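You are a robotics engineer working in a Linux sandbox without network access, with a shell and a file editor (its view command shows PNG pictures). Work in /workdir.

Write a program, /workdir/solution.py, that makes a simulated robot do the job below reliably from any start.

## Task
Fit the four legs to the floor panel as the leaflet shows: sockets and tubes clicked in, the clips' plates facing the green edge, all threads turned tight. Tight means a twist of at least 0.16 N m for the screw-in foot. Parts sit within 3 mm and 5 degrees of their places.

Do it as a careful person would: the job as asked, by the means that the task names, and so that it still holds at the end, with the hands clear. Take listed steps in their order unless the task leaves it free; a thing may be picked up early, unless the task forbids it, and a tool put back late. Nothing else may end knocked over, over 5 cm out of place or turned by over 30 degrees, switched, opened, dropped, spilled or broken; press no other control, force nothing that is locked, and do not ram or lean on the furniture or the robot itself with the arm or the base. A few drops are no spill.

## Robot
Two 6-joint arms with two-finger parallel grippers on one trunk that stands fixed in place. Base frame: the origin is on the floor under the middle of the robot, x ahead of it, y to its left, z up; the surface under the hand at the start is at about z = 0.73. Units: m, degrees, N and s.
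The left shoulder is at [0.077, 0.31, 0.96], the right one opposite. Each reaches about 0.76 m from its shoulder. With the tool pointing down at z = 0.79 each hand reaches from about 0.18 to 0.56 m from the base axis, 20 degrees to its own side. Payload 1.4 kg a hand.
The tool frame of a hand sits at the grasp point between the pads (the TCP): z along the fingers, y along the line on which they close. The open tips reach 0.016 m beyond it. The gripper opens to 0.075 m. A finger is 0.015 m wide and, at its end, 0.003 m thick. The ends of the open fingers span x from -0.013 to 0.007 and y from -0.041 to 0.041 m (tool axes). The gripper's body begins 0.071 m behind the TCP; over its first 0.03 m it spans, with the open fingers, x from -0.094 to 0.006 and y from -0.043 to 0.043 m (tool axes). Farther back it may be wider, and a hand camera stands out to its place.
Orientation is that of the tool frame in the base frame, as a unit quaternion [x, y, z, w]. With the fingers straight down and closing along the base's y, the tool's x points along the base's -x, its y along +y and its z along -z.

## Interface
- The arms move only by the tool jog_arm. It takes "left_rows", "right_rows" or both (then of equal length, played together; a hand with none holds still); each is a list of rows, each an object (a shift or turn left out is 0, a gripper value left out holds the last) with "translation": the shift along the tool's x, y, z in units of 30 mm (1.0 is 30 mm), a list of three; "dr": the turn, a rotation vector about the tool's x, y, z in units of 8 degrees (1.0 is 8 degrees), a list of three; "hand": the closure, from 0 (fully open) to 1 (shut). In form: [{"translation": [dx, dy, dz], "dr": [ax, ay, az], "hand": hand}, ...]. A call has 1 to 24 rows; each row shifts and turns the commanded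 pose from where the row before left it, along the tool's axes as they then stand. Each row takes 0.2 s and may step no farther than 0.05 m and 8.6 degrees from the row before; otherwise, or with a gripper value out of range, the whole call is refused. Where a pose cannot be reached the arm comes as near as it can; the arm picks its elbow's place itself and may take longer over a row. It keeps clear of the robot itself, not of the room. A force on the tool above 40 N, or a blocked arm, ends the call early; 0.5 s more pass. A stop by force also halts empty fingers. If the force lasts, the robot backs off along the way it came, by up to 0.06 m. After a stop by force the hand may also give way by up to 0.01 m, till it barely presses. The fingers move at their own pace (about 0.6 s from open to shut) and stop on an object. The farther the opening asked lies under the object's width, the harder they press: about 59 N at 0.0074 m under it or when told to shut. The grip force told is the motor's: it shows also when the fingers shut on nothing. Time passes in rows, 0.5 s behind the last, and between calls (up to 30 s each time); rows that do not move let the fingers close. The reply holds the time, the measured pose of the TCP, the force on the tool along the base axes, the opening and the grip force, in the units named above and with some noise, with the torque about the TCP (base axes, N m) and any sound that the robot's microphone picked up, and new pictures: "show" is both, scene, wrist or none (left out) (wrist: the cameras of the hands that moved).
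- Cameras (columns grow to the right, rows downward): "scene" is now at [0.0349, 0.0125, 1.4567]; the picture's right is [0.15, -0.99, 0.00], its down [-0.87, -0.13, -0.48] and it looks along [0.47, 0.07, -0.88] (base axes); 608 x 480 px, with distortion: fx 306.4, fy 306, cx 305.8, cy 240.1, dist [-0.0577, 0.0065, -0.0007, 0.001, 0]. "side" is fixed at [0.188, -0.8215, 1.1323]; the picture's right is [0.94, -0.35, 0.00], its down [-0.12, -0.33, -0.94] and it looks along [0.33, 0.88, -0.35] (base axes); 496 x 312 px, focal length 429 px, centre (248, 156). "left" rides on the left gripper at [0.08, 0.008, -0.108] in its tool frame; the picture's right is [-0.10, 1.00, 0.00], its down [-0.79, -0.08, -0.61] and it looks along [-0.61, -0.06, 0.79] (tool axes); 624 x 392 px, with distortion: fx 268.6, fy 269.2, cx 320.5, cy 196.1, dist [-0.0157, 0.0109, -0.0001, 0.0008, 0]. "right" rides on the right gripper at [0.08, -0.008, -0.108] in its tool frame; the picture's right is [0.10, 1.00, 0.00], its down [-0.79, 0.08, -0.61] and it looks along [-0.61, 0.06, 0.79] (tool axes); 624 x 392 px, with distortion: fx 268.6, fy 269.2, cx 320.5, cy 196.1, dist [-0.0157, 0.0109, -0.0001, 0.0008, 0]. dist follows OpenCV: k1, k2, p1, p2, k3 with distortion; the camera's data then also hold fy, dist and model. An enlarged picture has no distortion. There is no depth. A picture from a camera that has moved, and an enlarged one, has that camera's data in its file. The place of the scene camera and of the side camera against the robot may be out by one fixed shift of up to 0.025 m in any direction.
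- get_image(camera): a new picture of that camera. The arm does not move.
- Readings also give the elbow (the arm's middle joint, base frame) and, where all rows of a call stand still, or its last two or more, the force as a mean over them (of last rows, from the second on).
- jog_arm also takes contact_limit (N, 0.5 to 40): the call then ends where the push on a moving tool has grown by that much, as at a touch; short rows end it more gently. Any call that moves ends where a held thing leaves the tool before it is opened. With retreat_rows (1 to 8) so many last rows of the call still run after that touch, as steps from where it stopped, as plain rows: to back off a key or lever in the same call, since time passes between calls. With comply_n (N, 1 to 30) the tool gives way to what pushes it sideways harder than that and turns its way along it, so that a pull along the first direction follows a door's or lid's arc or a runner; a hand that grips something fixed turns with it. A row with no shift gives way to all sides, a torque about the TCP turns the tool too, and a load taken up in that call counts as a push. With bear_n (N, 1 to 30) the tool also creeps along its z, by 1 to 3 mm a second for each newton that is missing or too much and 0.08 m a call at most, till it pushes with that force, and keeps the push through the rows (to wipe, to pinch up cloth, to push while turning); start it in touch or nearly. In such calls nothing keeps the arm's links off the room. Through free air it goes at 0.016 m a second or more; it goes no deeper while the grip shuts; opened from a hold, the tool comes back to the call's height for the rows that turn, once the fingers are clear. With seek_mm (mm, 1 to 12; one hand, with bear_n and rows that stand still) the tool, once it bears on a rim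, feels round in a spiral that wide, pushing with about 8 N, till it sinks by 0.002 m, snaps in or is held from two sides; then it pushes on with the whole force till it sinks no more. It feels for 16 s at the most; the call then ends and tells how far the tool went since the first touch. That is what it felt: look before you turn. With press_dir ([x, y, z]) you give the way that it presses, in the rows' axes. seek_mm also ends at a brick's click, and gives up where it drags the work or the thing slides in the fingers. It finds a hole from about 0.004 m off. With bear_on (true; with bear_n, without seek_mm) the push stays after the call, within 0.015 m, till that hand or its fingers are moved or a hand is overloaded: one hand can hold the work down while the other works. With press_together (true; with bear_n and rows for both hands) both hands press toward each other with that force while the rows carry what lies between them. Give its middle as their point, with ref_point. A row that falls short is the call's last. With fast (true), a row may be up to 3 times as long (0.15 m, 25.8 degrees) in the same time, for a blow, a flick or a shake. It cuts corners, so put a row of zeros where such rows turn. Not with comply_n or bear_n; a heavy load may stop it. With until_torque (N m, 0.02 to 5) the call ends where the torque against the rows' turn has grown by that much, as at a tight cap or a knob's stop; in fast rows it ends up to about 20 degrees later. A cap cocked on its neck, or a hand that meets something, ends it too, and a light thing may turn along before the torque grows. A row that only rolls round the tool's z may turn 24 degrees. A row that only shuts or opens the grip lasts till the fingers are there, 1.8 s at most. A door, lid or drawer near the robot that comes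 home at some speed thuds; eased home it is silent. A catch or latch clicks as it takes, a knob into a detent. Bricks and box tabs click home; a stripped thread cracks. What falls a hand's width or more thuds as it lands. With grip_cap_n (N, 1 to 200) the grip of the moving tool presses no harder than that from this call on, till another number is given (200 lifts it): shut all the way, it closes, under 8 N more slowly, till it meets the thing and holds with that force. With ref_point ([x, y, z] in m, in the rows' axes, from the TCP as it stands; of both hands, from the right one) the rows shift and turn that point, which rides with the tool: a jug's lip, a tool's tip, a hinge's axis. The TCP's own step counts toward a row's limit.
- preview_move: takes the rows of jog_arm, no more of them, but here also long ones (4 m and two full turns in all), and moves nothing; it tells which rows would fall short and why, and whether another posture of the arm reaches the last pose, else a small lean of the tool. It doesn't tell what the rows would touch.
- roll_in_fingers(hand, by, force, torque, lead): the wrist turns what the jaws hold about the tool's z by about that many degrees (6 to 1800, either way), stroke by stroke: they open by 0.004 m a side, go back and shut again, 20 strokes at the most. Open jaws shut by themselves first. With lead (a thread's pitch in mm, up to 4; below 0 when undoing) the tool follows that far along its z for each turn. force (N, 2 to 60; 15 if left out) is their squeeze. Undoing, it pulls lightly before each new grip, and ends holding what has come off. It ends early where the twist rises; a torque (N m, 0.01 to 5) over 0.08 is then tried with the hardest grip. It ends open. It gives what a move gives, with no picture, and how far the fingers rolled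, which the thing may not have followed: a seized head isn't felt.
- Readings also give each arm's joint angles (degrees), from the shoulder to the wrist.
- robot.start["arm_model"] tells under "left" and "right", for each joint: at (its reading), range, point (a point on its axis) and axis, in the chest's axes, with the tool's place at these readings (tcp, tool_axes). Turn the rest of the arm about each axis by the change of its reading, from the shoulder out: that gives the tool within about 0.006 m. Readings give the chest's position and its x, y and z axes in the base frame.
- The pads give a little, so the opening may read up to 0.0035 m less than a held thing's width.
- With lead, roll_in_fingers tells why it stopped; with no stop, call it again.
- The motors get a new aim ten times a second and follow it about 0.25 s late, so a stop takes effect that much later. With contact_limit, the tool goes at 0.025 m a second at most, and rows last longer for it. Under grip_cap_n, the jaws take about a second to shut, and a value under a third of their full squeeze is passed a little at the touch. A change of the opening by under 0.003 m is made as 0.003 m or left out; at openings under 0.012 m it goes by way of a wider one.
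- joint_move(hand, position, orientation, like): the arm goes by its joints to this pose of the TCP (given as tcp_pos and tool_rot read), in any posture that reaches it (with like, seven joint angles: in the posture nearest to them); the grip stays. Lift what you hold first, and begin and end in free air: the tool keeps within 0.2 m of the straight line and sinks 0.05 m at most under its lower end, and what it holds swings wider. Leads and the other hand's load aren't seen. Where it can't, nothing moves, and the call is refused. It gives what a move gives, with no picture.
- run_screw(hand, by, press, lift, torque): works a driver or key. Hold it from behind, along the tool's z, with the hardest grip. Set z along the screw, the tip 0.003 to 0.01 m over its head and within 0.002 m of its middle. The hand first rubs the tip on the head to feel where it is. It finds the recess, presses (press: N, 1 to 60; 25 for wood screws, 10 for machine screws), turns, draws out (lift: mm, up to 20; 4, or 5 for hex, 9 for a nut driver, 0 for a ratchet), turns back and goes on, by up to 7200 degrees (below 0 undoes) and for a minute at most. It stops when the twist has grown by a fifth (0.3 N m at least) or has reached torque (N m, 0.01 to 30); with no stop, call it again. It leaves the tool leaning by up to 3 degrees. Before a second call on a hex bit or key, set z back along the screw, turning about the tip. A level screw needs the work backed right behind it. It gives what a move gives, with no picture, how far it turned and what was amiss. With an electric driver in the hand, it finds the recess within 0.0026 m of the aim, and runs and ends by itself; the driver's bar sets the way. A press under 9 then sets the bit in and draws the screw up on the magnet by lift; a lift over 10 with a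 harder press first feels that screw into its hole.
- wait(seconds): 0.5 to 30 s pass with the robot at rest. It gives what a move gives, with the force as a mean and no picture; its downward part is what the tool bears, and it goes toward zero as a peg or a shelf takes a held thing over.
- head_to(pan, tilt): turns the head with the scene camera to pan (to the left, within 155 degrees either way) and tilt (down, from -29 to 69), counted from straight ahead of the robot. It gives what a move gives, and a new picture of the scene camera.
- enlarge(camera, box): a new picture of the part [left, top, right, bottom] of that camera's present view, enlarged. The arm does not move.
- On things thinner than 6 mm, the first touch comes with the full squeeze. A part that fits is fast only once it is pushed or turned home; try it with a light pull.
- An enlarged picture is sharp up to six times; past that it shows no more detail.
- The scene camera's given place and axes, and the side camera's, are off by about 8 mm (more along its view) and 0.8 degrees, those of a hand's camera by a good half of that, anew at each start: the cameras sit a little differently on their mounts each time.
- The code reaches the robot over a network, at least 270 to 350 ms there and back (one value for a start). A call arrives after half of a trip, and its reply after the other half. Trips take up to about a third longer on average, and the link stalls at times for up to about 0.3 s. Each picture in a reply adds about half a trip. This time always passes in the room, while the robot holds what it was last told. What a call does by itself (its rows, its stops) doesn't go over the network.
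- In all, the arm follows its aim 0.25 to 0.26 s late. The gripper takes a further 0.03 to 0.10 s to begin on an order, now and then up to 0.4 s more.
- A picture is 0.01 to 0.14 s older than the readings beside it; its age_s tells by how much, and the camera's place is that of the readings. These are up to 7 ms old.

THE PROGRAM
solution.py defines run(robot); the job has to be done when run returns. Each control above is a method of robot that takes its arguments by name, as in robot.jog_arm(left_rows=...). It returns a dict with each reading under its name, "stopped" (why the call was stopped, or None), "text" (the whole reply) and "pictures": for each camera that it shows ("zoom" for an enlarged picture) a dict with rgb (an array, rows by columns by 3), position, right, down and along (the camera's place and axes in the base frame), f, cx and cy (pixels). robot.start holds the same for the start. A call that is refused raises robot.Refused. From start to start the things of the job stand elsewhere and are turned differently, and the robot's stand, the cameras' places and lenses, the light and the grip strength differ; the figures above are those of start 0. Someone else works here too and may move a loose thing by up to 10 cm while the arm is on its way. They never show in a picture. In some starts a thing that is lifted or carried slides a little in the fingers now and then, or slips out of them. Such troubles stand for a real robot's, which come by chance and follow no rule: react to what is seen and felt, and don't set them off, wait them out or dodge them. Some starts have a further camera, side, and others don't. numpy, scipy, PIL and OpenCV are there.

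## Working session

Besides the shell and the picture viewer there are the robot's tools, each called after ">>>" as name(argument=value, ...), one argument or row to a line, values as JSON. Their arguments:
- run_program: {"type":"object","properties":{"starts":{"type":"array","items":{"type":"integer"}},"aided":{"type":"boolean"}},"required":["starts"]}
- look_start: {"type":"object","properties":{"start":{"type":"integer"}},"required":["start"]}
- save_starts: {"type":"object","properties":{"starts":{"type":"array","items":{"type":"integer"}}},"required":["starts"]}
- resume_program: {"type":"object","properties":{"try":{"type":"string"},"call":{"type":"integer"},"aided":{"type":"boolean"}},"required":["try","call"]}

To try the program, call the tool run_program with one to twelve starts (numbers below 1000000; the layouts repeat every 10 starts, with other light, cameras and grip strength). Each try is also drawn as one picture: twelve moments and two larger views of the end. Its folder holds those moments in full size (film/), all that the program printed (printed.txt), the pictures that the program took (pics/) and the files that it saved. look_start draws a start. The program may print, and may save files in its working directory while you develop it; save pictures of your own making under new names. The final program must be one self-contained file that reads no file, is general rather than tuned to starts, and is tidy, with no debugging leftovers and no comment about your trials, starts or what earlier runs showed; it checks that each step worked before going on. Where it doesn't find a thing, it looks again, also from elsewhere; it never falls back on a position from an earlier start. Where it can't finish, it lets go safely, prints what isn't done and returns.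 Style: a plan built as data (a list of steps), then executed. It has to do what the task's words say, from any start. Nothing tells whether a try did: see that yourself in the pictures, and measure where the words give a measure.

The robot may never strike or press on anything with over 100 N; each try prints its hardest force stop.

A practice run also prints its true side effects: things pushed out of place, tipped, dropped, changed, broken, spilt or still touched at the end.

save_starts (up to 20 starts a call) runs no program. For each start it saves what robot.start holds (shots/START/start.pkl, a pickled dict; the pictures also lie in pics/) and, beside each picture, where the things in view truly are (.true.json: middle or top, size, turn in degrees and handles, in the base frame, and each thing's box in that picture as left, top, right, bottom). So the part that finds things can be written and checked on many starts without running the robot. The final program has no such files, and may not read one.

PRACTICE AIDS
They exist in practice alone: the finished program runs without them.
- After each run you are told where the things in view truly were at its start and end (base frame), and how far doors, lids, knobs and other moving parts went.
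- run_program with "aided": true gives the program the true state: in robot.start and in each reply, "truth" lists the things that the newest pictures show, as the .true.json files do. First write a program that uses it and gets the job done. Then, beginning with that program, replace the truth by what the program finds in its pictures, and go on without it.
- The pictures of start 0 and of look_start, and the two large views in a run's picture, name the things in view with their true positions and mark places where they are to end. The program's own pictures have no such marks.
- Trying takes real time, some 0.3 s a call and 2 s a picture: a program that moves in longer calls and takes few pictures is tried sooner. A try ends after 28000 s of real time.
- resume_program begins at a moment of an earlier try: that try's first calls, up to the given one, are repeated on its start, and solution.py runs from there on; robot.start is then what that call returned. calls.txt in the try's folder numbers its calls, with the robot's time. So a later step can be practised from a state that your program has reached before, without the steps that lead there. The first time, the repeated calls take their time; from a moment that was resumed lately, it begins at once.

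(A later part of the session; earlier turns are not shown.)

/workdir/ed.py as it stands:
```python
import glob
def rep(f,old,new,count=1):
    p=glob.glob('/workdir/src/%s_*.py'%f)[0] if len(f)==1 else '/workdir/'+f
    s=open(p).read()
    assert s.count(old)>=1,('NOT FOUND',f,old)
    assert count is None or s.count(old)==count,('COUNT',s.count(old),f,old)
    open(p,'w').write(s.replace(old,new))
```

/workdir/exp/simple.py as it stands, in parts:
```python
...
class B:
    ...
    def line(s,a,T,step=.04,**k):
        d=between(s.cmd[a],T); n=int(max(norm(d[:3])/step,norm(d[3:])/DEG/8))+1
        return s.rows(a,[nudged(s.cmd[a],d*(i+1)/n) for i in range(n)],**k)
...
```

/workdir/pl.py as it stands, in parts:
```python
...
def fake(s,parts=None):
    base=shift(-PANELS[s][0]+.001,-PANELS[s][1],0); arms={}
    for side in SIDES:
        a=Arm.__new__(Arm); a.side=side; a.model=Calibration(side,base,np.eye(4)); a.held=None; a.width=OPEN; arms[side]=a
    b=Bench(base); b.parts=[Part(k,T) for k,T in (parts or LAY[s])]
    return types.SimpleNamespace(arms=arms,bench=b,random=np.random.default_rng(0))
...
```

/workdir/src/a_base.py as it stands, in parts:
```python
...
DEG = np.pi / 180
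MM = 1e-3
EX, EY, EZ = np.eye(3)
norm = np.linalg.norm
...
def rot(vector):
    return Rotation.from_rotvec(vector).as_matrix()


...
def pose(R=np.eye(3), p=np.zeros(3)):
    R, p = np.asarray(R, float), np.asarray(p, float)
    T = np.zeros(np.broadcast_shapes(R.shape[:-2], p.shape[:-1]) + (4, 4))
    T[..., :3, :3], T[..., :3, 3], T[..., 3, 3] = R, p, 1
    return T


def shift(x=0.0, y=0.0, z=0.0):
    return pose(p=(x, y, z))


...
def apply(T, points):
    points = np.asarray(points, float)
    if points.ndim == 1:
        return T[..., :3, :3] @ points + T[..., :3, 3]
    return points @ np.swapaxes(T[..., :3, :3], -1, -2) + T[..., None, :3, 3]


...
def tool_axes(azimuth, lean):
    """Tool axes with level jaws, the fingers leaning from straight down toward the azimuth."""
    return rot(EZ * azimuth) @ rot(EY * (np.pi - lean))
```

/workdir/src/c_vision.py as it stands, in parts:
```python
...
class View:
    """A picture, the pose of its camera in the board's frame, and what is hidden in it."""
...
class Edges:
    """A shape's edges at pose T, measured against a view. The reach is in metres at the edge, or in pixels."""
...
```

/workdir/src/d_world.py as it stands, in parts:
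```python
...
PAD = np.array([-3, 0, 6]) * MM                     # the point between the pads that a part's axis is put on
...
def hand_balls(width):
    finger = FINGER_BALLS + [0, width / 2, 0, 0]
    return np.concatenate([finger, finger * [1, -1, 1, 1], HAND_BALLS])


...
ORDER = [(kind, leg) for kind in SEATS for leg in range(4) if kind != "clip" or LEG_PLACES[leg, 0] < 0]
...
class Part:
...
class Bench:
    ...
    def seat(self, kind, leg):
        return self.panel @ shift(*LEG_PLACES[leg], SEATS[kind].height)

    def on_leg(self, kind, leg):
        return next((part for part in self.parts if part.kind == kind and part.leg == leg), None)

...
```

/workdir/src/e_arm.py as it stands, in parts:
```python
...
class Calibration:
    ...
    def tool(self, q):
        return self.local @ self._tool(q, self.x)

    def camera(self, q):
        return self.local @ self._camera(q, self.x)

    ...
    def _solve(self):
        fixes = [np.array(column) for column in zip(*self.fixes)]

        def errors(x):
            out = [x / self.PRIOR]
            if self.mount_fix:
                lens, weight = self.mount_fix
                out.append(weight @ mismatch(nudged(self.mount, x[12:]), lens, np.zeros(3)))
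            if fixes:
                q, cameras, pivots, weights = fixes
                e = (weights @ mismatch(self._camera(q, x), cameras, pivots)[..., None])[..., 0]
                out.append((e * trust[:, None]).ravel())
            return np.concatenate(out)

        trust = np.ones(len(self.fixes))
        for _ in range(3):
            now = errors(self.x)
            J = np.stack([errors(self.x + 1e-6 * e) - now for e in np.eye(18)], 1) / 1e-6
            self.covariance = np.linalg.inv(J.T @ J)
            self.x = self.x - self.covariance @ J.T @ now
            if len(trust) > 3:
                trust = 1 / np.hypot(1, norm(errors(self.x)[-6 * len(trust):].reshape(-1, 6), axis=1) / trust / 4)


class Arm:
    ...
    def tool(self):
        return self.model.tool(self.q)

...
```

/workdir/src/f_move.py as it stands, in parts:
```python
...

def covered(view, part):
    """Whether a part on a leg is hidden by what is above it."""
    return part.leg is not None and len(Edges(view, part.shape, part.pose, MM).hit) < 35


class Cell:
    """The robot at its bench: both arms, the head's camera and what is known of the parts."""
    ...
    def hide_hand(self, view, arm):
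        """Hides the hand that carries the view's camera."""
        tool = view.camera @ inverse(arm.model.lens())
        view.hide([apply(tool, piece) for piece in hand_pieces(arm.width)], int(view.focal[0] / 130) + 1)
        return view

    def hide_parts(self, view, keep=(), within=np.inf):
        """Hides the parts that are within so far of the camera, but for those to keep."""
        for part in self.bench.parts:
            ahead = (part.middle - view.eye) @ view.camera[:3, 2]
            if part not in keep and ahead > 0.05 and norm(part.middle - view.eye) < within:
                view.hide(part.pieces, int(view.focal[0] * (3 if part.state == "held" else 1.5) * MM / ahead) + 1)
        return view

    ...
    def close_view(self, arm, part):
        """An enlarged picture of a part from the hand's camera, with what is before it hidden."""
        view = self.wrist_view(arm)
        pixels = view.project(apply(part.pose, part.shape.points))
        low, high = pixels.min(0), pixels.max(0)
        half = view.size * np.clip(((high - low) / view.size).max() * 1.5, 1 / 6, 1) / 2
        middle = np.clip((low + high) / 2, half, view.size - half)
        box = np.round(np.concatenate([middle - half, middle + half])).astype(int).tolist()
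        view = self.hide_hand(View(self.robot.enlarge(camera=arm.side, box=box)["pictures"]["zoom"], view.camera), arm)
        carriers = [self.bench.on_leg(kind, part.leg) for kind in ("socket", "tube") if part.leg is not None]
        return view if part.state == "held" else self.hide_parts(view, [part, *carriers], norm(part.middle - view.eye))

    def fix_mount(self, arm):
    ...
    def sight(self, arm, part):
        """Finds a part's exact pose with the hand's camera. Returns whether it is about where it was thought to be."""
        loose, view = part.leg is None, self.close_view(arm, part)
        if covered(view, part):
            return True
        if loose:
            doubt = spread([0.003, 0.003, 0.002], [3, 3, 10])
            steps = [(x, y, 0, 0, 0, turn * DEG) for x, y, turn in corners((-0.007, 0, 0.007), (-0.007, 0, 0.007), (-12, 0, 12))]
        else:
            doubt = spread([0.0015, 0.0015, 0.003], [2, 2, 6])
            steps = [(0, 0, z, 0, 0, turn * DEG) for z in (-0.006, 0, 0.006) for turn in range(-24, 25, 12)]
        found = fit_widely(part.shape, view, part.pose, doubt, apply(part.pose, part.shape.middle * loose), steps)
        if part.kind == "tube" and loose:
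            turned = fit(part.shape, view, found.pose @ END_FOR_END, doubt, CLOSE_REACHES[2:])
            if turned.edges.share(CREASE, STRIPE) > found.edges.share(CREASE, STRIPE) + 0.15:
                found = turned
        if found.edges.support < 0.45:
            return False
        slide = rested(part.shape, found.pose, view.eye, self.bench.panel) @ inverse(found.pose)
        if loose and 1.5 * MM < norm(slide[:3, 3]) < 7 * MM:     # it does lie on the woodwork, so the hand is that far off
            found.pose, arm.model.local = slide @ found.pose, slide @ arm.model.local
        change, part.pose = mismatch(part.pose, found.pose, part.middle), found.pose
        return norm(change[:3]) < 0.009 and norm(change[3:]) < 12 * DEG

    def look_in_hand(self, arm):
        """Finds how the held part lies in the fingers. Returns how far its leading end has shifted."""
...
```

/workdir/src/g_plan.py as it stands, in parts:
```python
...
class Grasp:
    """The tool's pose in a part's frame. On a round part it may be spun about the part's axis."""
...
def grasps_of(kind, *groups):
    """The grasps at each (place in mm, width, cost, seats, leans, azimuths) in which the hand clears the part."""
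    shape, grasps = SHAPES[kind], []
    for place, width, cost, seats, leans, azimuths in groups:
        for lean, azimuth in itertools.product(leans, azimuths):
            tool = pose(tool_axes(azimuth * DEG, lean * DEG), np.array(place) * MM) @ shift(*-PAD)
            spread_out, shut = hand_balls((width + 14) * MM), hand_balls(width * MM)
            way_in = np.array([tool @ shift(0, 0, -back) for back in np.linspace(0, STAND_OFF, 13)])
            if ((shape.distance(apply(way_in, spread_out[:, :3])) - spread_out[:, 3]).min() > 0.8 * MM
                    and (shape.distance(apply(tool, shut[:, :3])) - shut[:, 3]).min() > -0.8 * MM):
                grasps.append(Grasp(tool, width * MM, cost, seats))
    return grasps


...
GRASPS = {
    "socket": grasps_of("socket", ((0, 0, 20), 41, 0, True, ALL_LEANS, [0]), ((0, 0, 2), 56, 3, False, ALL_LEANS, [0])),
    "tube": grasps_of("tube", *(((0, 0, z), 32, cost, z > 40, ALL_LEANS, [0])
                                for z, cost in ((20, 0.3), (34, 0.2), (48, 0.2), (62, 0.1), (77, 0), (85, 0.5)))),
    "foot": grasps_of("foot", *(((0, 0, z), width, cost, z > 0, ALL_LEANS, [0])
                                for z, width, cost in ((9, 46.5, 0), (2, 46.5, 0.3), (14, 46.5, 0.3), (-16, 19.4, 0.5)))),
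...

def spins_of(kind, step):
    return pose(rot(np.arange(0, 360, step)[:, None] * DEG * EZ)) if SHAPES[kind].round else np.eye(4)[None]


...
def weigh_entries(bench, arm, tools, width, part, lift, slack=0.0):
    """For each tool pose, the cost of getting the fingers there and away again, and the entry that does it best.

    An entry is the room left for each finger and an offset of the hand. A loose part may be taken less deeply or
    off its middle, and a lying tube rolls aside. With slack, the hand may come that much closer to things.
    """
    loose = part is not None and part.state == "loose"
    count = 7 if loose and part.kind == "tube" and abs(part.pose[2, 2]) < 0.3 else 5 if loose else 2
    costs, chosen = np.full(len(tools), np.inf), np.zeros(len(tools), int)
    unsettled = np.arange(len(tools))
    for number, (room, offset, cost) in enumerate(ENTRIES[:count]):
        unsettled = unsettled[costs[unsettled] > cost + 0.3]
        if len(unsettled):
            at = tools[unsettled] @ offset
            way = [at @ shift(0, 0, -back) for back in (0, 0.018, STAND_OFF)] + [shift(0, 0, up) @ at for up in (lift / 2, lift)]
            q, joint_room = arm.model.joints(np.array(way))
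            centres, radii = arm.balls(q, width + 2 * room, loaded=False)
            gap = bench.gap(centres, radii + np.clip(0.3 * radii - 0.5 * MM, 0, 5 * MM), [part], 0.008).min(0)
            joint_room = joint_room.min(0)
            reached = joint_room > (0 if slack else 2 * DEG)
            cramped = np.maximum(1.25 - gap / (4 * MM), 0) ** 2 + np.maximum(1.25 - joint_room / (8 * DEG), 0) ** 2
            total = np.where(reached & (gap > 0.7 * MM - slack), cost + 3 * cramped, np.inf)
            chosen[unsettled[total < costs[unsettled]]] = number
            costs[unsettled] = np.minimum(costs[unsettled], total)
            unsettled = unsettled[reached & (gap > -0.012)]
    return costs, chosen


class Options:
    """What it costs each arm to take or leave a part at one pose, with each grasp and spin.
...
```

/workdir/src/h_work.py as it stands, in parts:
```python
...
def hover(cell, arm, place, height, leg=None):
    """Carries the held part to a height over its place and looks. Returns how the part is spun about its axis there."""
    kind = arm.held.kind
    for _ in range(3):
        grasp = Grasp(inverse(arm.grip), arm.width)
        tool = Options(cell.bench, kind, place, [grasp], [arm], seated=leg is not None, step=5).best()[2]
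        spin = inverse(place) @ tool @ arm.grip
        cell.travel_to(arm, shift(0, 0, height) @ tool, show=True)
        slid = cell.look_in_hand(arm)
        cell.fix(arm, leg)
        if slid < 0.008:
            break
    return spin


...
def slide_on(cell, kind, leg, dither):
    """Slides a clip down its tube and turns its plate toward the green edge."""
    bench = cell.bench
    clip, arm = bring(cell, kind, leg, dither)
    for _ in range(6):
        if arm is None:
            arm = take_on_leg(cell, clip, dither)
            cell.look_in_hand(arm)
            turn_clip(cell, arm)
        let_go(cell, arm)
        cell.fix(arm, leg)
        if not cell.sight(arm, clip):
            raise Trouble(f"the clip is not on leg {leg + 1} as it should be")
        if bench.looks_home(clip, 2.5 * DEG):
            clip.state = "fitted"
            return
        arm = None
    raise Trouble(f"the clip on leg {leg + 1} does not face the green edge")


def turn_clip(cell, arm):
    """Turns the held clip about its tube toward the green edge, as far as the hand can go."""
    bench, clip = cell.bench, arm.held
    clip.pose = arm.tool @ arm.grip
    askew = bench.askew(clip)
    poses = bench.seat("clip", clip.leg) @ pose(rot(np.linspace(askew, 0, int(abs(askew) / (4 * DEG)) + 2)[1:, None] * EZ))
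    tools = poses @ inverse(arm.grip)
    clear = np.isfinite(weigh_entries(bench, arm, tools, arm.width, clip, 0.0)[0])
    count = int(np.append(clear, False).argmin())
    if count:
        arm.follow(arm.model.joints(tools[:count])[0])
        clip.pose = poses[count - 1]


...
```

```bash
cd /workdir && sed -n '/^class Shape/,/^class Fingers/p' src/b_shapes.py | head -190; cat pl.py; cat dev.py
```

```text
class Shape:
    """A part's solid: convex pieces, a signed distance, and the edges that a camera sees."""
    dark, round = True, True
    carrier = None

    def mounted(self, carrier, height):
        """The same part at a height on another, which hides some of it."""
        other = copy.copy(self)
        other.carrier, other.lift = carrier, EZ * height
        return other

    def finish(self, pieces, more_points=()):
        self.pieces = pieces
        self.points = np.concatenate([*pieces, *more_points])
        self.middle = (self.points.min(0) + self.points.max(0)) / 2
        self.radius = norm(self.points - self.middle, axis=1).max()

    def edges(self, eye):
        """Points, tangents and kinds of the edges seen from the eye; outlines run with the part on their left."""
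        points, tangents, kinds = self.all_edges(eye)
        toward = unit(eye - points)
        left = unit(np.cross(toward, tangents))
        steps = np.arange(1.5 * MM, 2 * self.radius, 1.5 * MM)
        steps = np.concatenate([steps, [0], -steps])[:, None]
        depths = [self.distance((points + left * d)[:, None] + steps * toward[:, None]) for d in (0.6 * MM, -0.6 * MM)]
        ahead = steps[:, 0] > 2.9 * MM
        seen = np.maximum(*(d[:, ahead].min(1) for d in depths)) > -0.1 * MM
        if self.carrier:
            rays = (points + self.lift)[:, None] + np.arange(3 * MM, 0.1, 2 * MM)[:, None] * toward[:, None]
            seen &= self.carrier.distance(rays).min(1) > 0.5 * MM
        on_left, on_right = (d.min(1) < 0.1 * MM for d in depths)
        outline = on_left != on_right
        tangents = np.where((on_right & outline)[:, None], -tangents, tangents)
        facing = norm(np.cross(toward, tangents), axis=1) > 0.25
        keep = seen & facing & np.where(outline, kinds != STRIPE, kinds != OUTLINE)
        return points[keep], tangents[keep], np.where(outline, OUTLINE, kinds)[keep]


class Turned(Shape):
    """A part that is round about its z, from its profile of (radius, z, kind of edge)."""

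    def __init__(self, profile, stripes=()):
        profile = np.array(profile, float)
        self.profile = profile[:, :2] * MM
        self.section = Polygon(np.concatenate([self.profile, self.profile[::-1] * [-1, 1]]))
        self.walls = [(a, b) for a, b in zip(self.profile, self.profile[1:]) if b[1] - a[1] > 1.9 * MM]
        rings = [(r * MM, z * MM, k) for r, z, k in list(profile) + [s + (STRIPE,) for s in stripes]]
        rings = [(circle(r, z, int(r / (0.6 * MM))), k) for r, z, k in rings]
        self.ring_points = np.concatenate([p for p, _ in rings])
        self.ring_kinds = np.concatenate([[k] * len(p) for p, k in rings]).astype(int)
        self.finish([np.concatenate([circle(*a), circle(*b)]) for a, b in self.walls],
                    [circle(a[0], z) for a, b in self.walls for z in np.arange(a[1] + 0.012, b[1] - 0.004, 0.012)])

    def distance(self, p):
        return self.section(np.hypot(p[..., 0], p[..., 1]), p[..., 2])

    def all_edges(self, eye):
        points, tangents = [self.ring_points], [unit(np.cross(EZ, self.ring_points))]
        for (r, low), (r_high, high) in self.walls:
            if abs(r - r_high) < 1e-6 and norm(eye[:2]) > 1.5 * r:
                for sign in (-1, 1):
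                    side = r * heading(np.arctan2(eye[1], eye[0]) + sign * np.arccos(r / norm(eye[:2])))
                    z = np.arange(low + 1.5 * MM, high - MM, 3 * MM)
                    points.append(side + z[:, None] * EZ)
                    tangents.append(np.tile(EZ, (len(z), 1)))
        points = np.concatenate(points)
        return points, np.concatenate(tangents), np.pad(self.ring_kinds, (0, len(points) - len(self.ring_kinds)))


class Clip(Shape):
    """An open ring round z, with a neck and a plate toward -x."""
    dark, round = False, False

    def __init__(self, outer=21.2, inner=18.2, gap=26, neck=5, back=-30.5, front=-34.0, half=21, height=18):
        self.height = height * MM
        arc = np.linspace(gap * DEG, np.pi - neck / outer, 15)
        inside = np.linspace(np.pi, gap * DEG, 15)
        side = np.concatenate([heading(inside)[:, :2] * inner, heading(arc)[:, :2] * outer,
                               [[back, neck], [back, half], [front, half], [front, 0]]]) * MM
        plan = np.concatenate([side, side[-2:0:-1] * [1, -1]])
        self.section = Polygon(plan)
        points, tangents = [], []
        for a, b in zip(plan, np.roll(plan, -1, 0)):
            count = max(1, int(norm(b - a) / (3 * MM)))
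            for t, z in itertools.product((np.arange(count) + 0.5) / count, (0, self.height)):
                points.append([*(a + t * (b - a)), z])
                tangents.append([*unit(b - a), 0])
        self.rims, self.rim_tangents = np.array(points), np.array(tangents)
        self.posts = np.array([[x, s * half] for x in (back, front) for s in (-1, 1)]) * MM
        self.outer = outer * MM
        ring = np.linspace(gap * DEG, 2 * np.pi - gap * DEG, 11)
        pieces = [np.array([heading(a) * r + EZ * z for a in pair for r in (inner, outer) for z in (0, height)])
                  for pair in zip(ring, ring[1:])]
        pieces += [corners((back, -inner), (-neck, neck), (0, height)), corners((front, back), (-half, half), (0, height))]
        self.finish([piece * MM for piece in pieces])

    def distance(self, p):
        return np.maximum(self.section(p[..., 0], p[..., 1]), abs(p[..., 2] - self.height / 2) - self.height / 2)

    def all_edges(self, eye):
        sides = self.outer * heading(np.arctan2(eye[1], eye[0]) + np.array([-1, 1]) * 84 * DEG)
        posts = np.concatenate([self.posts, sides[self.section(sides[:, 0], sides[:, 1]) < MM, :2]])
        posts = np.array([[x, y, z] for x, y in posts for z in np.linspace(0.15, 0.85, 5) * self.height])
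        near_rim = (self.rims[:, 2] > 0) == (eye[2] > 0)
        kinds = np.concatenate([np.where(near_rim, CREASE, OUTLINE), np.full(len(posts), OUTLINE)])
        return np.concatenate([self.rims, posts]), np.concatenate([self.rim_tangents, np.tile(EZ, (len(posts), 1))]), kinds


class Woodwork:
    """The upper edges of boards and the rims of their holes; they run with the wood on their left."""
    dark = False

    def __init__(self, blocks, holes, mat=None):
        points, tangents = [], []
        for block, sign in [(b, 1) for b in blocks] + ([] if mat is None else [(mat, -1)]):
            x0, x1, y0, y1, z = block
            ring = np.array([[x0, y0, z], [x1, y0, z], [x1, y1, z], [x0, y1, z]])
            for a, b in zip(ring, np.roll(ring, -1, 0)):
                t = np.arange(4 * MM, norm(b - a) - 3 * MM, 10 * MM)
                points.append(a + t[:, None] * unit(b - a))
                tangents.append(np.tile(sign * unit(b - a), (len(t), 1)))
        for x, y, z, r in holes:
            points.append(circle(r, z, 14) + [x, y, 0])
            tangents.append(-np.cross(EZ, circle(1, 0, 14)))
        self.points, self.tangents = np.concatenate(points), np.concatenate(tangents)

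    def edges(self, eye):
        return self.points, self.tangents, np.full(len(self.points), WOOD_EDGE)


SOCKET_PROFILE = [(6, -11, OUTLINE), (7.3, -9.7, OUTLINE), (7.3, 0, OUTLINE), (26, 0, OUTLINE), (27.9, 1.1, OUTLINE),
                  (28, 3.4, CREASE), (21.5, 4, CREASE), (20.5, 7, OUTLINE), (20.5, 26, CREASE), (17.7, 26, CREASE)]
SHAPES = {
    "socket": Turned(SOCKET_PROFILE + [(16.5, 4, OUTLINE)]),
    "tube": Turned([(14, 0, OUTLINE), (16, 2, OUTLINE), (16, 93, OUTLINE), (14.5, 95, OUTLINE), (11, 95, CREASE),
                    (11, 65, OUTLINE)], stripes=[(16, 60), (16, 70), (16, 80)]),
    "foot": Turned([(8, -22, OUTLINE), (9.7, -20, OUTLINE), (9.7, 0, OUTLINE), (22, 0, OUTLINE), (23.5, 1.5, OUTLINE),
                    (23.5, 14.5, OUTLINE), (22, 16, CREASE), (19.2, 16, OUTLINE), (19.2, 17, CREASE)]),
    "clip": Clip(),
}
END_FOR_END = pose(rot(EX * np.pi), 2 * SHAPES["tube"].middle)
LEG = Turned(SOCKET_PROFILE[3:] + [(16, 26, OUTLINE), (16, 97, OUTLINE), (14.5, 99, OUTLINE), (11, 99, CREASE),
                                   (11, 69, OUTLINE)], stripes=[(16, 64), (16, 74), (16, 84)])
MOUNTED = {"socket": SHAPES["socket"], "tube": SHAPES["tube"].mounted(SHAPES["socket"], 0.004),
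           "clip": SHAPES["clip"].mounted(LEG, 0.026), "foot": SHAPES["foot"].mounted(LEG, 0.104)}
FIXTURE_EDGES = Woodwork(RACKS, RACK_HOLES, BOARD)
PANEL_EDGES = Woodwork([PANEL], PANEL_HOLES)


def ground(points, panel=np.eye(4), slack=0.0, holes=False):
    """Height of the woodwork under points. With slack, its raised pieces count as that much smaller."""
    height = np.full(points.shape[:-1], TABLE_TOP)
    for p, blocks, bores in ((points, (BOARD, *RACKS), RACK_HOLES), (apply(inverse(panel), points), [PANEL], PANEL_HOLES)):
        x, y = p[..., 0], p[..., 1]
        for x0, x1, y0, y1, top in blocks:
            height[(x > x0 + slack) & (x < x1 - slack) & (y > y0 + slack) & (y < y1 - slack)] = top
        for hole_x, hole_y, _, radius in bores if holes else ():
            height[np.hypot(x - hole_x, y - hole_y) < radius + slack] = BOARD_TOP
    return height


class Fingers:
from dev import *
import time,types
t0=time.time(); src('a','b','c','d','e','g'); print('load %.1f'%(time.time()-t0),{k:len(v) for k,v in GRASPS.items()})
LAY=pickle.load(open('data/layouts.pkl','rb'))
def fake(s,parts=None):
    base=shift(-PANELS[s][0]+.001,-PANELS[s][1],0); arms={}
    for side in SIDES:
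        a=Arm.__new__(Arm); a.side=side; a.model=Calibration(side,base,np.eye(4)); a.held=None; a.width=OPEN; arms[side]=a
    b=Bench(base); b.parts=[Part(k,T) for k,T in (parts or LAY[s])]
    return types.SimpleNamespace(arms=arms,bench=b,random=np.random.default_rng(0))
def simulate(c,verbose=True):
    ok=True; total=0
    for kind,legs in(('socket',(0,1,2,3)),('tube',(0,1,2,3)),('clip',(2,3)),('foot',(0,1,2,3))):
        out=[]
        if kind=='tube':
            for i in range(4):
                t=time.time(); m=plan_making_room(c)
                if not m: break
                out.append('ROOM %s %s->%s [%.0fs]'%(m.part.kind,(m.part.middle*1e3).round(),(m.place[:3,3]*1e3).round(),time.time()-t)); m.part.pose=m.place; total+=1
        for leg in legs:
            txt=''
            for i in range(5):
                t=time.time()
                try: m=plan_next(c,kind,leg,0.)
                except Trouble as e: txt+=' FAIL %s'%[(p.middle*1e3).round() for p in c.bench.loose(kind)]; ok=False; break
                total+=1; dt=time.time()-t
                txt+=('%.0f:'%m.cost if i==0 else '>')+('' if m.part.kind==kind else '('+m.part.kind+')')+'%s%d/%d'%(m.arm.side[0].upper(),round(apply(m.grasp.tool,PAD)[2]*1e3),round(m.grasp.lean/DEG))+('[%.0fs]'%dt if dt>2 else '')
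                if m.place is None:
                    m.part.pose,m.part.state,m.part.leg=c.bench.seat(kind,leg),'fitted',leg
                    if kind=='foot':
                        try: a,g,h,l=plan_strokes(c,m.part); txt+=' ~%s%d:%d'%(a.side[0].upper(),round(g.lean/DEG),round((h-l)/DEG))
                        except Trouble: txt+=' NOSTROKE'; ok=False
                    break
                m.part.pose=m.place; txt+='@t%d'%round(angle(m.place[:3,2],EZ)/DEG)
            out.append(txt)
        if verbose: print('   ',kind[0],' | '.join(out))
    return ok,total
if __name__=='__main__':
    for s in map(int,sys.argv[1]):
        t=time.time(); print(s,simulate(fake(s)),'%.0fs'%(time.time()-t))
import pickle, glob, json, numpy as np, cv2, sys
np.set_printoptions(precision=4,suppress=True,linewidth=200)
def load(run,pics=True):
    if not run.startswith('runs/'): run='runs/'+run
    f=open(run+'/log.pkl','rb'); out=[]
    while True:
        try: n,name,k,r=pickle.load(f)
        except Exception: break
        if pics:
            for p in r['pictures'].values(): p['rgb']=cv2.imdecode(p['rgb'],1)
        out.append((n,name,k,r))
    return out
def dec(p):
    return dict(p,rgb=cv2.imdecode(p['rgb'],1)) if p['rgb'].ndim<3 else p
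def save(name,rgb): cv2.imwrite('v/'+name+'.png',np.ascontiguousarray(rgb[...,::-1]) if rgb.ndim==3 else rgb)
def grid(ims,cols,w=None):
    ims=[np.dstack([i]*3) if i.ndim==2 else i for i in ims]
    if w: ims=[cv2.resize(i,(w,int(i.shape[0]*w/i.shape[1])),interpolation=cv2.INTER_AREA if i.shape[1]>w else cv2.INTER_CUBIC) for i in ims]
    h=max(i.shape[0] for i in ims); w=max(i.shape[1] for i in ims)
    W=np.zeros((h*((len(ims)+cols-1)//cols),w*cols,3),np.uint8)
    for j,i in enumerate(ims): W[(j//cols)*h:(j//cols)*h+i.shape[0],(j%cols)*w:(j%cols)*w+i.shape[1]]=i
    return W
PANELS={0:(.476,.11),1:(.476,-.04),2:(.526,.06),3:(.476,.11),4:(.426,.06),5:(.426,.01),6:(.476,.11),7:(.476,-.09),8:(.476,.01),9:(.426,.11)}
def truth(s):
    th={}
    for f in glob.glob(f'/workdir/shots/{s%20}/pics/*.true.json'):
        for t in json.load(open(f))['things']: th[(t['name'],tuple(t['centre']))]=t
    return [t for k,t in sorted(th.items())]
def src(*names):
    g=sys._getframe(1).f_globals
    for f in sorted(glob.glob('/workdir/src/*.py')):
        if not names or f.split('/')[-1][0] in names: exec(compile(open(f).read(),f,'exec'),g)
def draw(view,shape,T,im=None,col=None):
    g=sys._getframe(1).f_globals
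    if im is None: im=(255*np.minimum(view.rgb/255.,1)**.6).astype(np.uint8)
    P,t,K=shape.edges(g['apply'](g['inverse'](T),view.eye)); uv=view.project(g['apply'](T,P)); ok=view.shows(uv)
    for (u,v),k in zip(uv[ok],K[ok]): cv2.circle(im,(int(u*8),int(v*8)),6,col or [(255,0,0),(0,255,0),(255,255,0),(255,0,255)][k],-1,cv2.LINE_AA,3)
    return im
def scene_views(run):
    g=sys._getframe(1).f_globals; View=g['View']
    L=load(run,False); S=[dec(r['pictures']['scene']) for n,nm,k,r in L if nm=='head_to'][-1]
    v=View(S,g['stated_camera'](S)); O=g['search_board'](v); v.camera=g['inverse'](O)@v.camera
    g['locate_camera']([v],np.array([0,0,.75]),g['spread'](.02,2),(5,3,2))
    Z=[View(dec(r['pictures']['zoom']),v.camera) for n,nm,k,r in L if nm=='enlarge' and k['camera']=='scene']
    r=g['locate_camera'](Z,np.array([0,0,.75]),g['spread'](.005,.5),(6,3,2)); v.camera=Z[0].camera
    return v,Z,O,r,g['stated_camera'](S)
RUNS={0:'004_start0',1:'004_start1',2:'004_start2',**{s:f'005_start{s}' for s in range(3,10)}}
```

```bash
cd /workdir && export OMP_NUM_THREADS=1 OPENBLAS_NUM_THREADS=1; cat > t2.py <<'EOF'
from pl import *
def raw(place,width,leans,azs): return [(l,a,Grasp(pose(tool_axes(a*DEG,l*DEG),np.array(place)*MM)@shift(*-PAD),width*MM)) for l in leans for a in azs]
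fam={'ring+':raw((0,0,13),42,range(40,71,5),range(-50,51,10)),
 'ring+back':raw((0,0,13),42,range(40,71,5),range(130,231,10)),
 'ring-':raw((0,0,13),42,range(-60,-14,5),[*range(-50,51,10),*range(130,231,10)]),
 'pinch':raw((-32.2,17,13),3.5,range(-40,1,10),[90])+raw((-32.2,-17,13),3.5,range(-40,1,10),[-90])+raw((-32.2,-17,13),3.5,range(40,71,10),[90])+raw((-32.2,17,13),3.5,range(40,71,10),[-90]),
 'width':raw((-32,0,13),42,range(-40,61,10),[0,180])}
for s in (0,1,2,4,5,7,8,9):
    c=fake(s); b=c.bench; b.parts=[Part(k,b.seat(k,leg)@shift(0,0,-.009*(k=='foot')),'fitted',leg) for k,leg in ORDER]
    for leg in (2,3):
        clip=b.on_leg('clip',leg); line=[]
        for name,gs in fam.items():
            res=[]
            for askew in (-20,-10,15):
                best=(np.inf,'--')
                for arm in c.arms.values():
                    cost=0
                    for a in (askew,0):
                        clip.pose=b.seat('clip',leg)@pose(rot(EZ*a*DEG))
                        tools=np.array([clip.pose@g.tool for l,az,g in gs]); cost=np.maximum(cost,weigh_entries(b,arm,tools,gs[0][2].width,clip,0.)[0])
                    i=cost.argmin()
                    if cost[i]<best[0]: best=(cost[i],'%s%d/%d:%.0f'%(arm.side[0].upper(),gs[i][0],gs[i][1],cost[i]))
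                res.append(best[1])
            line.append(name+' '+','.join(res))
        clip.pose=b.seat('clip',leg); print(s,leg,' | '.join(line))
EOF
python t2.py
```

```text
load 0.8 {'socket': 80, 'tube': 258, 'foot': 162, 'clip': 156}
0 2 ring+ L60/-30:0,L60/-40:0,L60/-50:0 | ring+back --,--,-- | ring- L-50/220:0,L-55/210:0,L-50/200:0 | pinch R60/90:1,R60/90:1,R60/90:1 | width L30/0:0,L30/0:0,L30/0:0
0 3 ring+ L60/-50:0,L60/-50:0,L60/-50:0 | ring+back --,--,-- | ring- --,L-50/230:0,L-50/220:0 | pinch L-40/90:0,L-40/90:0,L-40/90:0 | width L30/0:0,L30/0:0,L30/0:0
1 2 ring+ L60/-30:0,L60/-40:0,L60/-50:0 | ring+back --,--,-- | ring- R-50/140:0,R-50/130:0,R-50/130:0 | pinch R60/90:1,R-40/-90:0,R-40/-90:0 | width R30/0:0,R30/0:0,R30/0:0
1 3 ring+ L60/-50:0,L60/-50:0,L60/-50:0 | ring+back --,--,-- | ring- L-50/230:0,L-50/220:0,L-50/210:0 | pinch L-40/90:0,L-40/90:0,L60/-90:1 | width L30/0:0,L30/0:0,L30/0:0
2 2 ring+ L60/-30:0,L60/-40:0,L60/-50:0 | ring+back --,--,-- | ring- R-35/150:0,R-50/150:0,R-45/140:0 | pinch R60/90:1,R60/90:1,R-40/-90:0 | width L40/0:0,L40/0:0,L40/0:0
2 3 ring+ L60/-50:0,L60/-50:0,L60/-50:0 | ring+back --,--,-- | ring- --,L-50/230:0,L-50/220:0 | pinch L-40/90:0,L-40/90:0,L-40/90:0 | width L40/0:0,L40/0:0,L40/0:0
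4 2 ring+ L55/-40:0,L55/-50:0,R60/50:0 | ring+back --,--,L55/230:0 | ring- L-40/210:0,L-40/200:0,L-50/50:0 | pinch R60/90:1,R60/90:1,R60/90:1 | width --,--,--
4 3 ring+ L55/-50:0,L55/-50:0,R55/50:0 | ring+back --,--,-- | ring- L-45/230:0,L-50/230:0,L-50/220:0 | pinch L-40/90:0,L-40/90:0,L-40/90:0 | width --,R-20/180:1,--
5 2 ring+ L55/-40:0,L55/-50:0,R60/50:0 | ring+back --,--,L55/230:0 | ring- R-45/-50:0,L-40/200:0,R-45/130:0 | pinch R60/90:1,R-20/90:1,R-40/-90:0 | width --,--,L-20/180:2
5 3 ring+ L60/-50:0,L60/-50:0,R55/50:0 | ring+back R55/130:1,R55/130:1,-- | ring- L-45/230:0,L-50/230:0,L-50/220:0 | pinch L-40/90:0,L-40/90:0,L-20/-90:1 | width R-20/180:2,R-20/180:2,--
7 2 ring+ L60/-30:0,L60/-40:0,L60/-50:0 | ring+back --,--,-- | ring- R-50/140:0,R-50/130:0,R-50/130:0 | pinch R-40/-90:0,R-40/-90:0,R-40/-90:0 | width R30/0:0,R30/0:0,R30/0:0
7 3 ring+ L60/-50:0,L60/-50:0,L60/-50:0 | ring+back --,--,-- | ring- L-50/220:0,L-50/210:0,L-50/200:0 | pinch L60/-90:1,L60/-90:1,L60/-90:1 | width L30/0:0,L30/0:0,L30/0:0
8 2 ring+ L60/-30:0,L60/-40:0,L60/-50:0 | ring+back --,--,-- | ring- R-50/150:0,R-50/140:0,R-50/130:0 | pinch R60/90:1,R60/90:1,R-40/-90:0 | width L30/0:0,L30/0:0,L30/0:0
8 3 ring+ L60/-50:0,L60/-50:0,L60/-50:0 | ring+back --,--,-- | ring- L-50/230:0,L-50/220:0,L-50/210:0 | pinch L-40/90:0,L-40/90:0,L60/-90:1 | width L30/0:0,L30/0:0,L30/0:0
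9 2 ring+ L55/-40:0,L55/-50:0,R60/50:0 | ring+back R55/130:2,R55/130:2,-- | ring- L-40/220:0,L-45/220:0,L-50/50:0 | pinch R60/90:1,R60/90:1,R60/90:1 | width --,--,--
9 3 ring+ L60/-50:0,L60/-50:0,R55/50:0 | ring+back --,--,-- | ring- L-45/230:1,L-50/230:0,L-50/220:0 | pinch L-40/90:0,L-40/90:0,L-40/90:0 | width --,--,--
```

```bash
cd /workdir && export OMP_NUM_THREADS=1 OPENBLAS_NUM_THREADS=1; for s in 10 11 12 13; do echo == $s; grep -A8 "STEP 16" runs/020_start$s/log.txt | grep -E "head|seated" | sed -E 's/ +/ /g' | cut -d' ' -f4- | tr '\n' ';'; echo; done
cat > t3.py <<'EOF'
from ed import rep
rep('g', "hand_balls((width + 14) * MM), hand_balls(width * MM)", "hand_balls((width + 2 * min(width, 7)) * MM), hand_balls(width * MM)")
rep('g', '''

def spins_of(kind, step):''', '''PLATE_PINCHES = grasps_of("clip", *(((-32.2, y, 12), 4.5, 0, True, range(-50, 61, 10), (90, -90)) for y in (-17, 17)))


def spins_of(kind, step):''')
rep('g', '''        if len(unsettled):
            at =''', '''        if len(unsettled) and room < max(width, 5 * MM):
            at =''')
rep('g', '''    An entry is the room left for each finger and an offset of the hand. A loose part may be taken less deeply or
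    off its middle, and a lying tube rolls aside. With slack, the hand may come that much closer to things.''',
'''    An entry is the room left for each finger (little at a clip's plate) and an offset of the hand. A loose part may be
    taken less deeply or off its middle, and a lying tube rolls aside. With slack, the hand may come that much closer.''')
rep('h', '''    for _ in range(3):
        options = Options(cell.bench, part.kind, part.pose, GRASPS[part.kind], list(cell.arms.values()), part, seated=True)
''', '''    grasps = PLATE_PINCHES if part.kind == "clip" else GRASPS[part.kind]
    for _ in range(3):
        options = Options(cell.bench, part.kind, part.pose, grasps, list(cell.arms.values()), part, seated=True)
''')
rep('h', '''            cell.look_in_hand(arm)
            turn_clip(cell, arm)''', '''            turn_clip(cell, arm)''')
rep('h', '"""Turns the held clip about its tube toward', '"""Turns a clip, held by its plate, about its tube toward')
rep('f', '''        if covered(view, part):
            return 0.0
''', '')
rep('f', '''        if covered(view, part):
            return True
''', '''        if not loose and len(Edges(view, part.shape, part.pose, MM).hit) < 35:      # hidden by what is above it
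            return True
''')
rep('f', '''def covered(view, part):
    """Whether a part on a leg is hidden by what is above it."""
    return part.leg is not None and len(Edges(view, part.shape, part.pose, MM).hit) < 35


''', '')
rep('f', '''        """An enlarged picture of a part from the hand's camera, with what is before it hidden."""''', '''        """An enlarged picture of a part from the hand's camera."""''')
rep('f', '''        view = self.hide_hand(View(self.robot.enlarge(camera=arm.side, box=box)["pictures"]["zoom"], view.camera), arm)
        carriers = [self.bench.on_leg(kind, part.leg) for kind in ("socket", "tube") if part.leg is not None]
        return view if part.state == "held" else self.hide_parts(view, [part, *carriers], norm(part.middle - view.eye))
''', '''        return self.hide_hand(View(self.robot.enlarge(camera=arm.side, box=box)["pictures"]["zoom"], view.camera), arm)
''')
rep('f', '''        loose, view = part.leg is None, self.close_view(arm, part)
''', '''        loose, view = part.leg is None, self.close_view(arm, part)
        carriers = [self.bench.on_leg(kind, part.leg) for kind in ("socket", "tube") if not loose]
        self.hide_parts(view, [part, *carriers], norm(part.middle - view.eye))
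''')
EOF
python t3.py; cat > t2.py <<'EOF'
from pl import *
print([(int(round(apply(g.tool,PAD)[1]*1e3)),int(round(g.tool[0,1])),int(round(np.arctan2(-g.tool[2,0],-g.tool[2,2])/DEG))) for g in PLATE_PINCHES])
for s in (0,1,2,4,5,7,8,9):
    c=fake(s); b=c.bench; b.parts=[Part(k,b.seat(k,leg)@shift(0,0,-.009*(k=='foot')),'fitted',leg) for k,leg in ORDER]
    for leg in (2,3):
        clip=b.on_leg('clip',leg); line=[]
        for askew in (-60,-30,-15,-5,5,15,30,60):
            clip.pose=b.seat('clip',leg)@pose(rot(EZ*askew*DEG))
            try:
                o=Options(b,'clip',clip.pose,PLATE_PINCHES,list(c.arms.values()),clip,seated=True); arm,g,tool=o.best()
                tools=b.seat('clip',leg)@pose(rot(np.linspace(askew,0,11)[1:,None]*DEG*EZ))@g.tool
                ok=np.isfinite(weigh_entries(b,arm,tools,g.width,clip,0.)[0]); n=np.append(ok,False).argmin()
                line.append('%s%d/%d:%.0f%s'%(arm.side[0].upper(),round(apply(g.tool,PAD)[1]*1e3),round(g.lean/DEG),o.costs[o.checked].min(),'' if n==10 else '(%d)'%n))
            except Trouble: line.append('--')
        clip.pose=b.seat('clip',leg); print(s,leg,' '.join(line))
EOF
python t2.py
```

```text
== 10
head 0 58 0.78/610 0.98/99 panel (-0.7 -0.2) -0.1;seated foot (-65.5 99.9) 0.84 (-1.5 -0.1 -6.9|0.1 -1.2 0.0);seated foot (-65.9 -100.1) 0.77 (-0.9 0.3 -7.7|-0.2 -0.2 -0.0);seated foot (84.5 99.6) 0.85 (-1.2 -0.0 -7.1|-0.0 -0.9 -0.0);seated foot (84.1 -100.4) 0.85 (-0.1 0.3 -8.4|0.0 -0.8 -0.0);seated clip (-65.5 99.9) 0.90 (0.0 0.8 -0.5|0.4 0.7 1.2);seated clip (-65.9 -100.1) 0.93 (0.1 0.5 -0.1|0.2 0.7 -1.9);
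== 11
head 0 58 0.74/609 0.98/102 panel (-0.7 -1.4) -0.8;seated foot (-64.3 99.5) 0.76 (-0.3 0.1 -8.9|-0.2 -0.0 -0.0);seated foot (-67.0 -100.5) 0.74 (-1.4 0.2 -7.1|-0.0 -0.1 -0.0);seated foot (85.7 97.4) 0.83 (-0.1 0.2 -8.6|-0.3 -0.8 -0.0);seated foot (83.0 -102.6) 0.83 (-0.2 -0.0 -8.5|-0.2 -0.9 -0.0);seated clip (-64.3 99.5) 0.84 (-0.3 0.4 -0.9|0.4 0.8 0.7);seated clip (-67.0 -100.5) 0.86 (-0.2 0.0 -1.1|-0.1 1.0 2.4);
== 12
head 0 58 0.89/610 0.86/100 panel (-1.1 -0.2) -0.4;seated foot (-65.4 100.3) 0.86 (-0.9 0.2 -8.1|0.3 -0.9 -0.0);seated foot (-66.8 -99.7) 0.85 (-0.9 0.1 -8.1|-0.3 -1.1 -0.0);seated foot (84.6 99.2) 0.84 (-0.5 0.1 -7.7|0.0 -0.9 0.0);seated foot (83.2 -100.8) 0.83 (-0.6 0.0 -7.5|-0.1 -1.0 -0.0);seated clip (-65.4 100.3) 0.95 (-0.1 0.8 -1.0|0.3 0.6 1.3);seated clip (-66.8 -99.7) 0.95 (0.4 -0.7 0.5|0.0 0.6 -11.9);
== 13
head 0 58 0.75/609 0.96/100 panel (1.1 0.9) -0.7;seated foot (-62.6 101.7) 0.83 (-1.0 0.2 -7.8|0.8 -0.8 0.0);seated foot (-65.1 -98.3) 0.77 (-1.5 0.2 -6.5|0.1 -0.4 -0.0);seated foot (87.4 99.8) 0.87 (-0.1 0.1 -8.3|-0.0 -0.8 0.0);seated foot (84.8 -100.2) 0.84 (-0.7 -0.2 -7.7|-0.1 -0.9 -0.0);seated clip (-62.6 101.7) 0.94 (0.1 0.5 -0.8|0.2 0.5 0.6);seated clip (-65.1 -98.3) 0.93 (-0.1 0.8 -0.7|0.1 1.0 0.9);
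load 0.5 {'socket': 80, 'tube': 258, 'foot': 162, 'clip': 156}
[(-17, 1, -10), (-17, 1, 0), (-17, -1, 10), (-17, -1, 20), (-17, -1, 30), (-17, -1, 40), (-17, -1, 50), (-17, -1, 60), (17, -1, -10), (17, -1, 0), (17, 1, 10), (17, 1, 20), (17, 1, 30), (17, 1, 40), (17, 1, 50), (17, 1, 60)]
0 2 R-17/60:7 R-17/60:7 R-17/60:7 R-17/60:7 R-17/60:7 R-17/60:8 L17/60:7(6) L17/60:7(8)
0 3 R-17/60:7(8) R-17/60:7(6) R-17/60:8(3) -- L17/60:9(3) L17/60:8(7) L17/60:7(8) --
1 2 R-17/60:8 R-17/60:7 R-17/60:7 R-17/60:8 R-17/60:8 L17/60:8(3) L17/60:7(6) L17/60:7(8)
1 3 R-17/60:7(8) R-17/60:7(6) L17/60:8 L17/60:8 L17/60:7 L17/60:7 L17/60:7 L17/60:7
2 2 R-17/60:7 R-17/60:7 R-17/60:7 R-17/60:7 R-17/60:8 R-17/60:8 L17/60:7(6) L17/60:7(8)
2 3 R-17/60:7(8) R-17/60:7(6) R-17/60:8(3) L17/60:9 L17/60:8 L17/60:8 L17/60:7 L17/60:7
4 2 -- R-17/60:7 R-17/60:7 R-17/60:7 R-17/60:7 R-17/60:8 L17/60:7(6) --
4 3 -- R-17/60:7(6) R-17/60:8(3) -- L17/60:8 L17/60:7 L17/60:8 --
5 2 -- R-17/60:8 R-17/60:7 R-17/60:7 R-17/60:8 L17/60:8(3) L17/60:7(6) --
5 3 -- R-17/60:7(6) R-17/60:8(3) L17/60:8 L17/60:8 L17/60:7 L17/60:8 --
7 2 R-17/60:10 R-17/60:7 R-17/60:8 R-17/60:8 -- L17/60:8(3) L17/60:7(6) L17/60:7(8)
7 3 R-17/60:7(8) R-17/60:7(6) L17/60:8 L17/60:7 L17/60:7 L17/60:7 L17/60:7 L17/60:7
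8 2 R-17/60:7 R-17/60:7 R-17/60:7 R-17/60:7 R-17/60:8 L17/60:8(3) L17/60:7(6) L17/60:7(8)
8 3 R-17/60:7(8) R-17/60:7(6) R-17/60:8(3) L17/60:8 L17/60:8 L17/60:7 L17/60:7 L17/60:7
9 2 -- R-17/60:7 R-17/60:7 R-17/60:7 R-17/60:7 R-17/60:8 L17/60:7(6) --
9 3 -- R-17/60:7(6) R-17/60:8(3) -- -- L17/60:8(5) L17/60:8(7) --
```

```bash
cd /workdir && export OMP_NUM_THREADS=1 OPENBLAS_NUM_THREADS=1; cat > t3.py <<'EOF'
from ed import rep
rep('g', '''PLATE_PINCHES = grasps_of("clip", *(((-32.2, y, 12), 4.5, 0, True, range(-50, 61, 10), (90, -90)) for y in (-17, 17)))
''', '''PLATE_PINCHES = grasps_of("clip", *(((-32.2, end * y, 12), 4.5, 0, True, leans, [end * azimuth]) for end in (-1, 1)
                                    for y, azimuth, leans in ((21.5, 90, range(-50, -9, 5)), (20, -90, (55, 60, 65)))))
''')
EOF
python t3.py; python t2.py
```

```text
load 0.4 {'socket': 80, 'tube': 258, 'foot': 162, 'clip': 156}
[(-22, 1, -50), (-22, 1, -45), (-22, 1, -40), (-22, 1, -35), (-22, 1, -30), (-22, 1, -25), (-22, 1, -20), (-22, 1, -15), (-22, 1, -10), (-20, -1, 55), (-20, -1, 60), (-20, -1, 65), (22, -1, -50), (22, -1, -45), (22, -1, -40), (22, -1, -35), (22, -1, -30), (22, -1, -25), (22, -1, -20), (22, -1, -15), (22, -1, -10), (20, 1, 55), (20, 1, 60), (20, 1, 65)]
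0 2 L-22/-15:3(8) L-22/-15:2(6) L22/-15:3(7) R-20/60:7 R-20/60:7 R-22/-15:3(5) R22/-15:3(4) R22/-15:3(7)
0 3 L22/-15:2 L22/-15:2 L22/-15:2 L-22/-15:2 L-22/-15:2 L-22/-15:2 L-22/-15:2 L-22/-15:3
1 2 R-20/55:9 R22/-15:3 R22/-15:2 R22/-15:2 R22/-15:2 R22/-15:2 R-22/-15:2 R-22/-15:2
1 3 L22/-15:2 L-22/-15:2 L-22/-15:2 L-22/-15:2 L-22/-15:5 R-22/-15:5(2) R-22/-15:3(6) R22/-15:3(4)
2 2 L-22/-15:3(3) L22/-15:3(7) L22/-15:3(5) R-20/60:7 R-22/-15:3 R-22/-15:3 R22/-15:2(5) R22/-15:3(7)
2 3 L22/-15:5 L22/-15:2 L-22/-15:2 L-22/-15:2 L-22/-15:2 L-22/-15:3 L20/60:7 L20/60:6
4 2 L22/-15:2(7) L-22/-15:3(3) L22/-15:6(1) R22/-15:2 R22/-15:2 R22/-15:2 R22/-15:2 R-22/-15:2(9)
4 3 L22/-15:2 L22/-15:2 L-22/-15:2 L-22/-15:2 L-22/-15:2 L-22/-15:2 L-22/-15:2 L-22/-15:2
5 2 L-22/-15:3(3) R22/-15:3 R22/-15:2 R22/-15:2 R22/-15:2 R22/-15:2 R22/-15:2 R-22/-15:2
5 3 L22/-15:2 L-22/-15:2 L-22/-15:2 L-22/-15:2 L-22/-15:2 L-22/-15:2 L-22/-15:2 R22/-15:3(2)
7 2 R22/-15:5 R22/-15:2 R22/-15:2 R22/-15:2 R22/-15:2 R22/-15:2 R-22/-15:2 R-22/-15:2
7 3 L-22/-15:3(8) L-22/-15:2(6) L22/-15:3(7) L22/-30:7(6) L20/60:7 R-22/-15:3(5) R22/-15:3(4) R22/-15:3(7)
8 2 L-22/-15:3(2) L22/-15:3(5) R22/-15:4 R22/-15:2 R22/-15:2 R22/-15:2 R22/-15:2 R-22/-15:2
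8 3 L22/-15:2 L22/-15:2 L-22/-15:2 L-22/-15:2 L-22/-15:2 L-22/-15:2 R-22/-15:3(4) R22/-15:4(1)
9 2 L22/-15:2(8) L-22/-15:2 L-22/-15:2 L-22/-15:3 R-20/60:7 R22/-15:3(4) R22/-15:2(7) R-22/-15:2(8)
9 3 L22/-15:2 L22/-15:2 L-22/-15:2 L-22/-15:2 L-22/-15:2 L-22/-15:2 L-22/-15:2 L-22/-15:2
```

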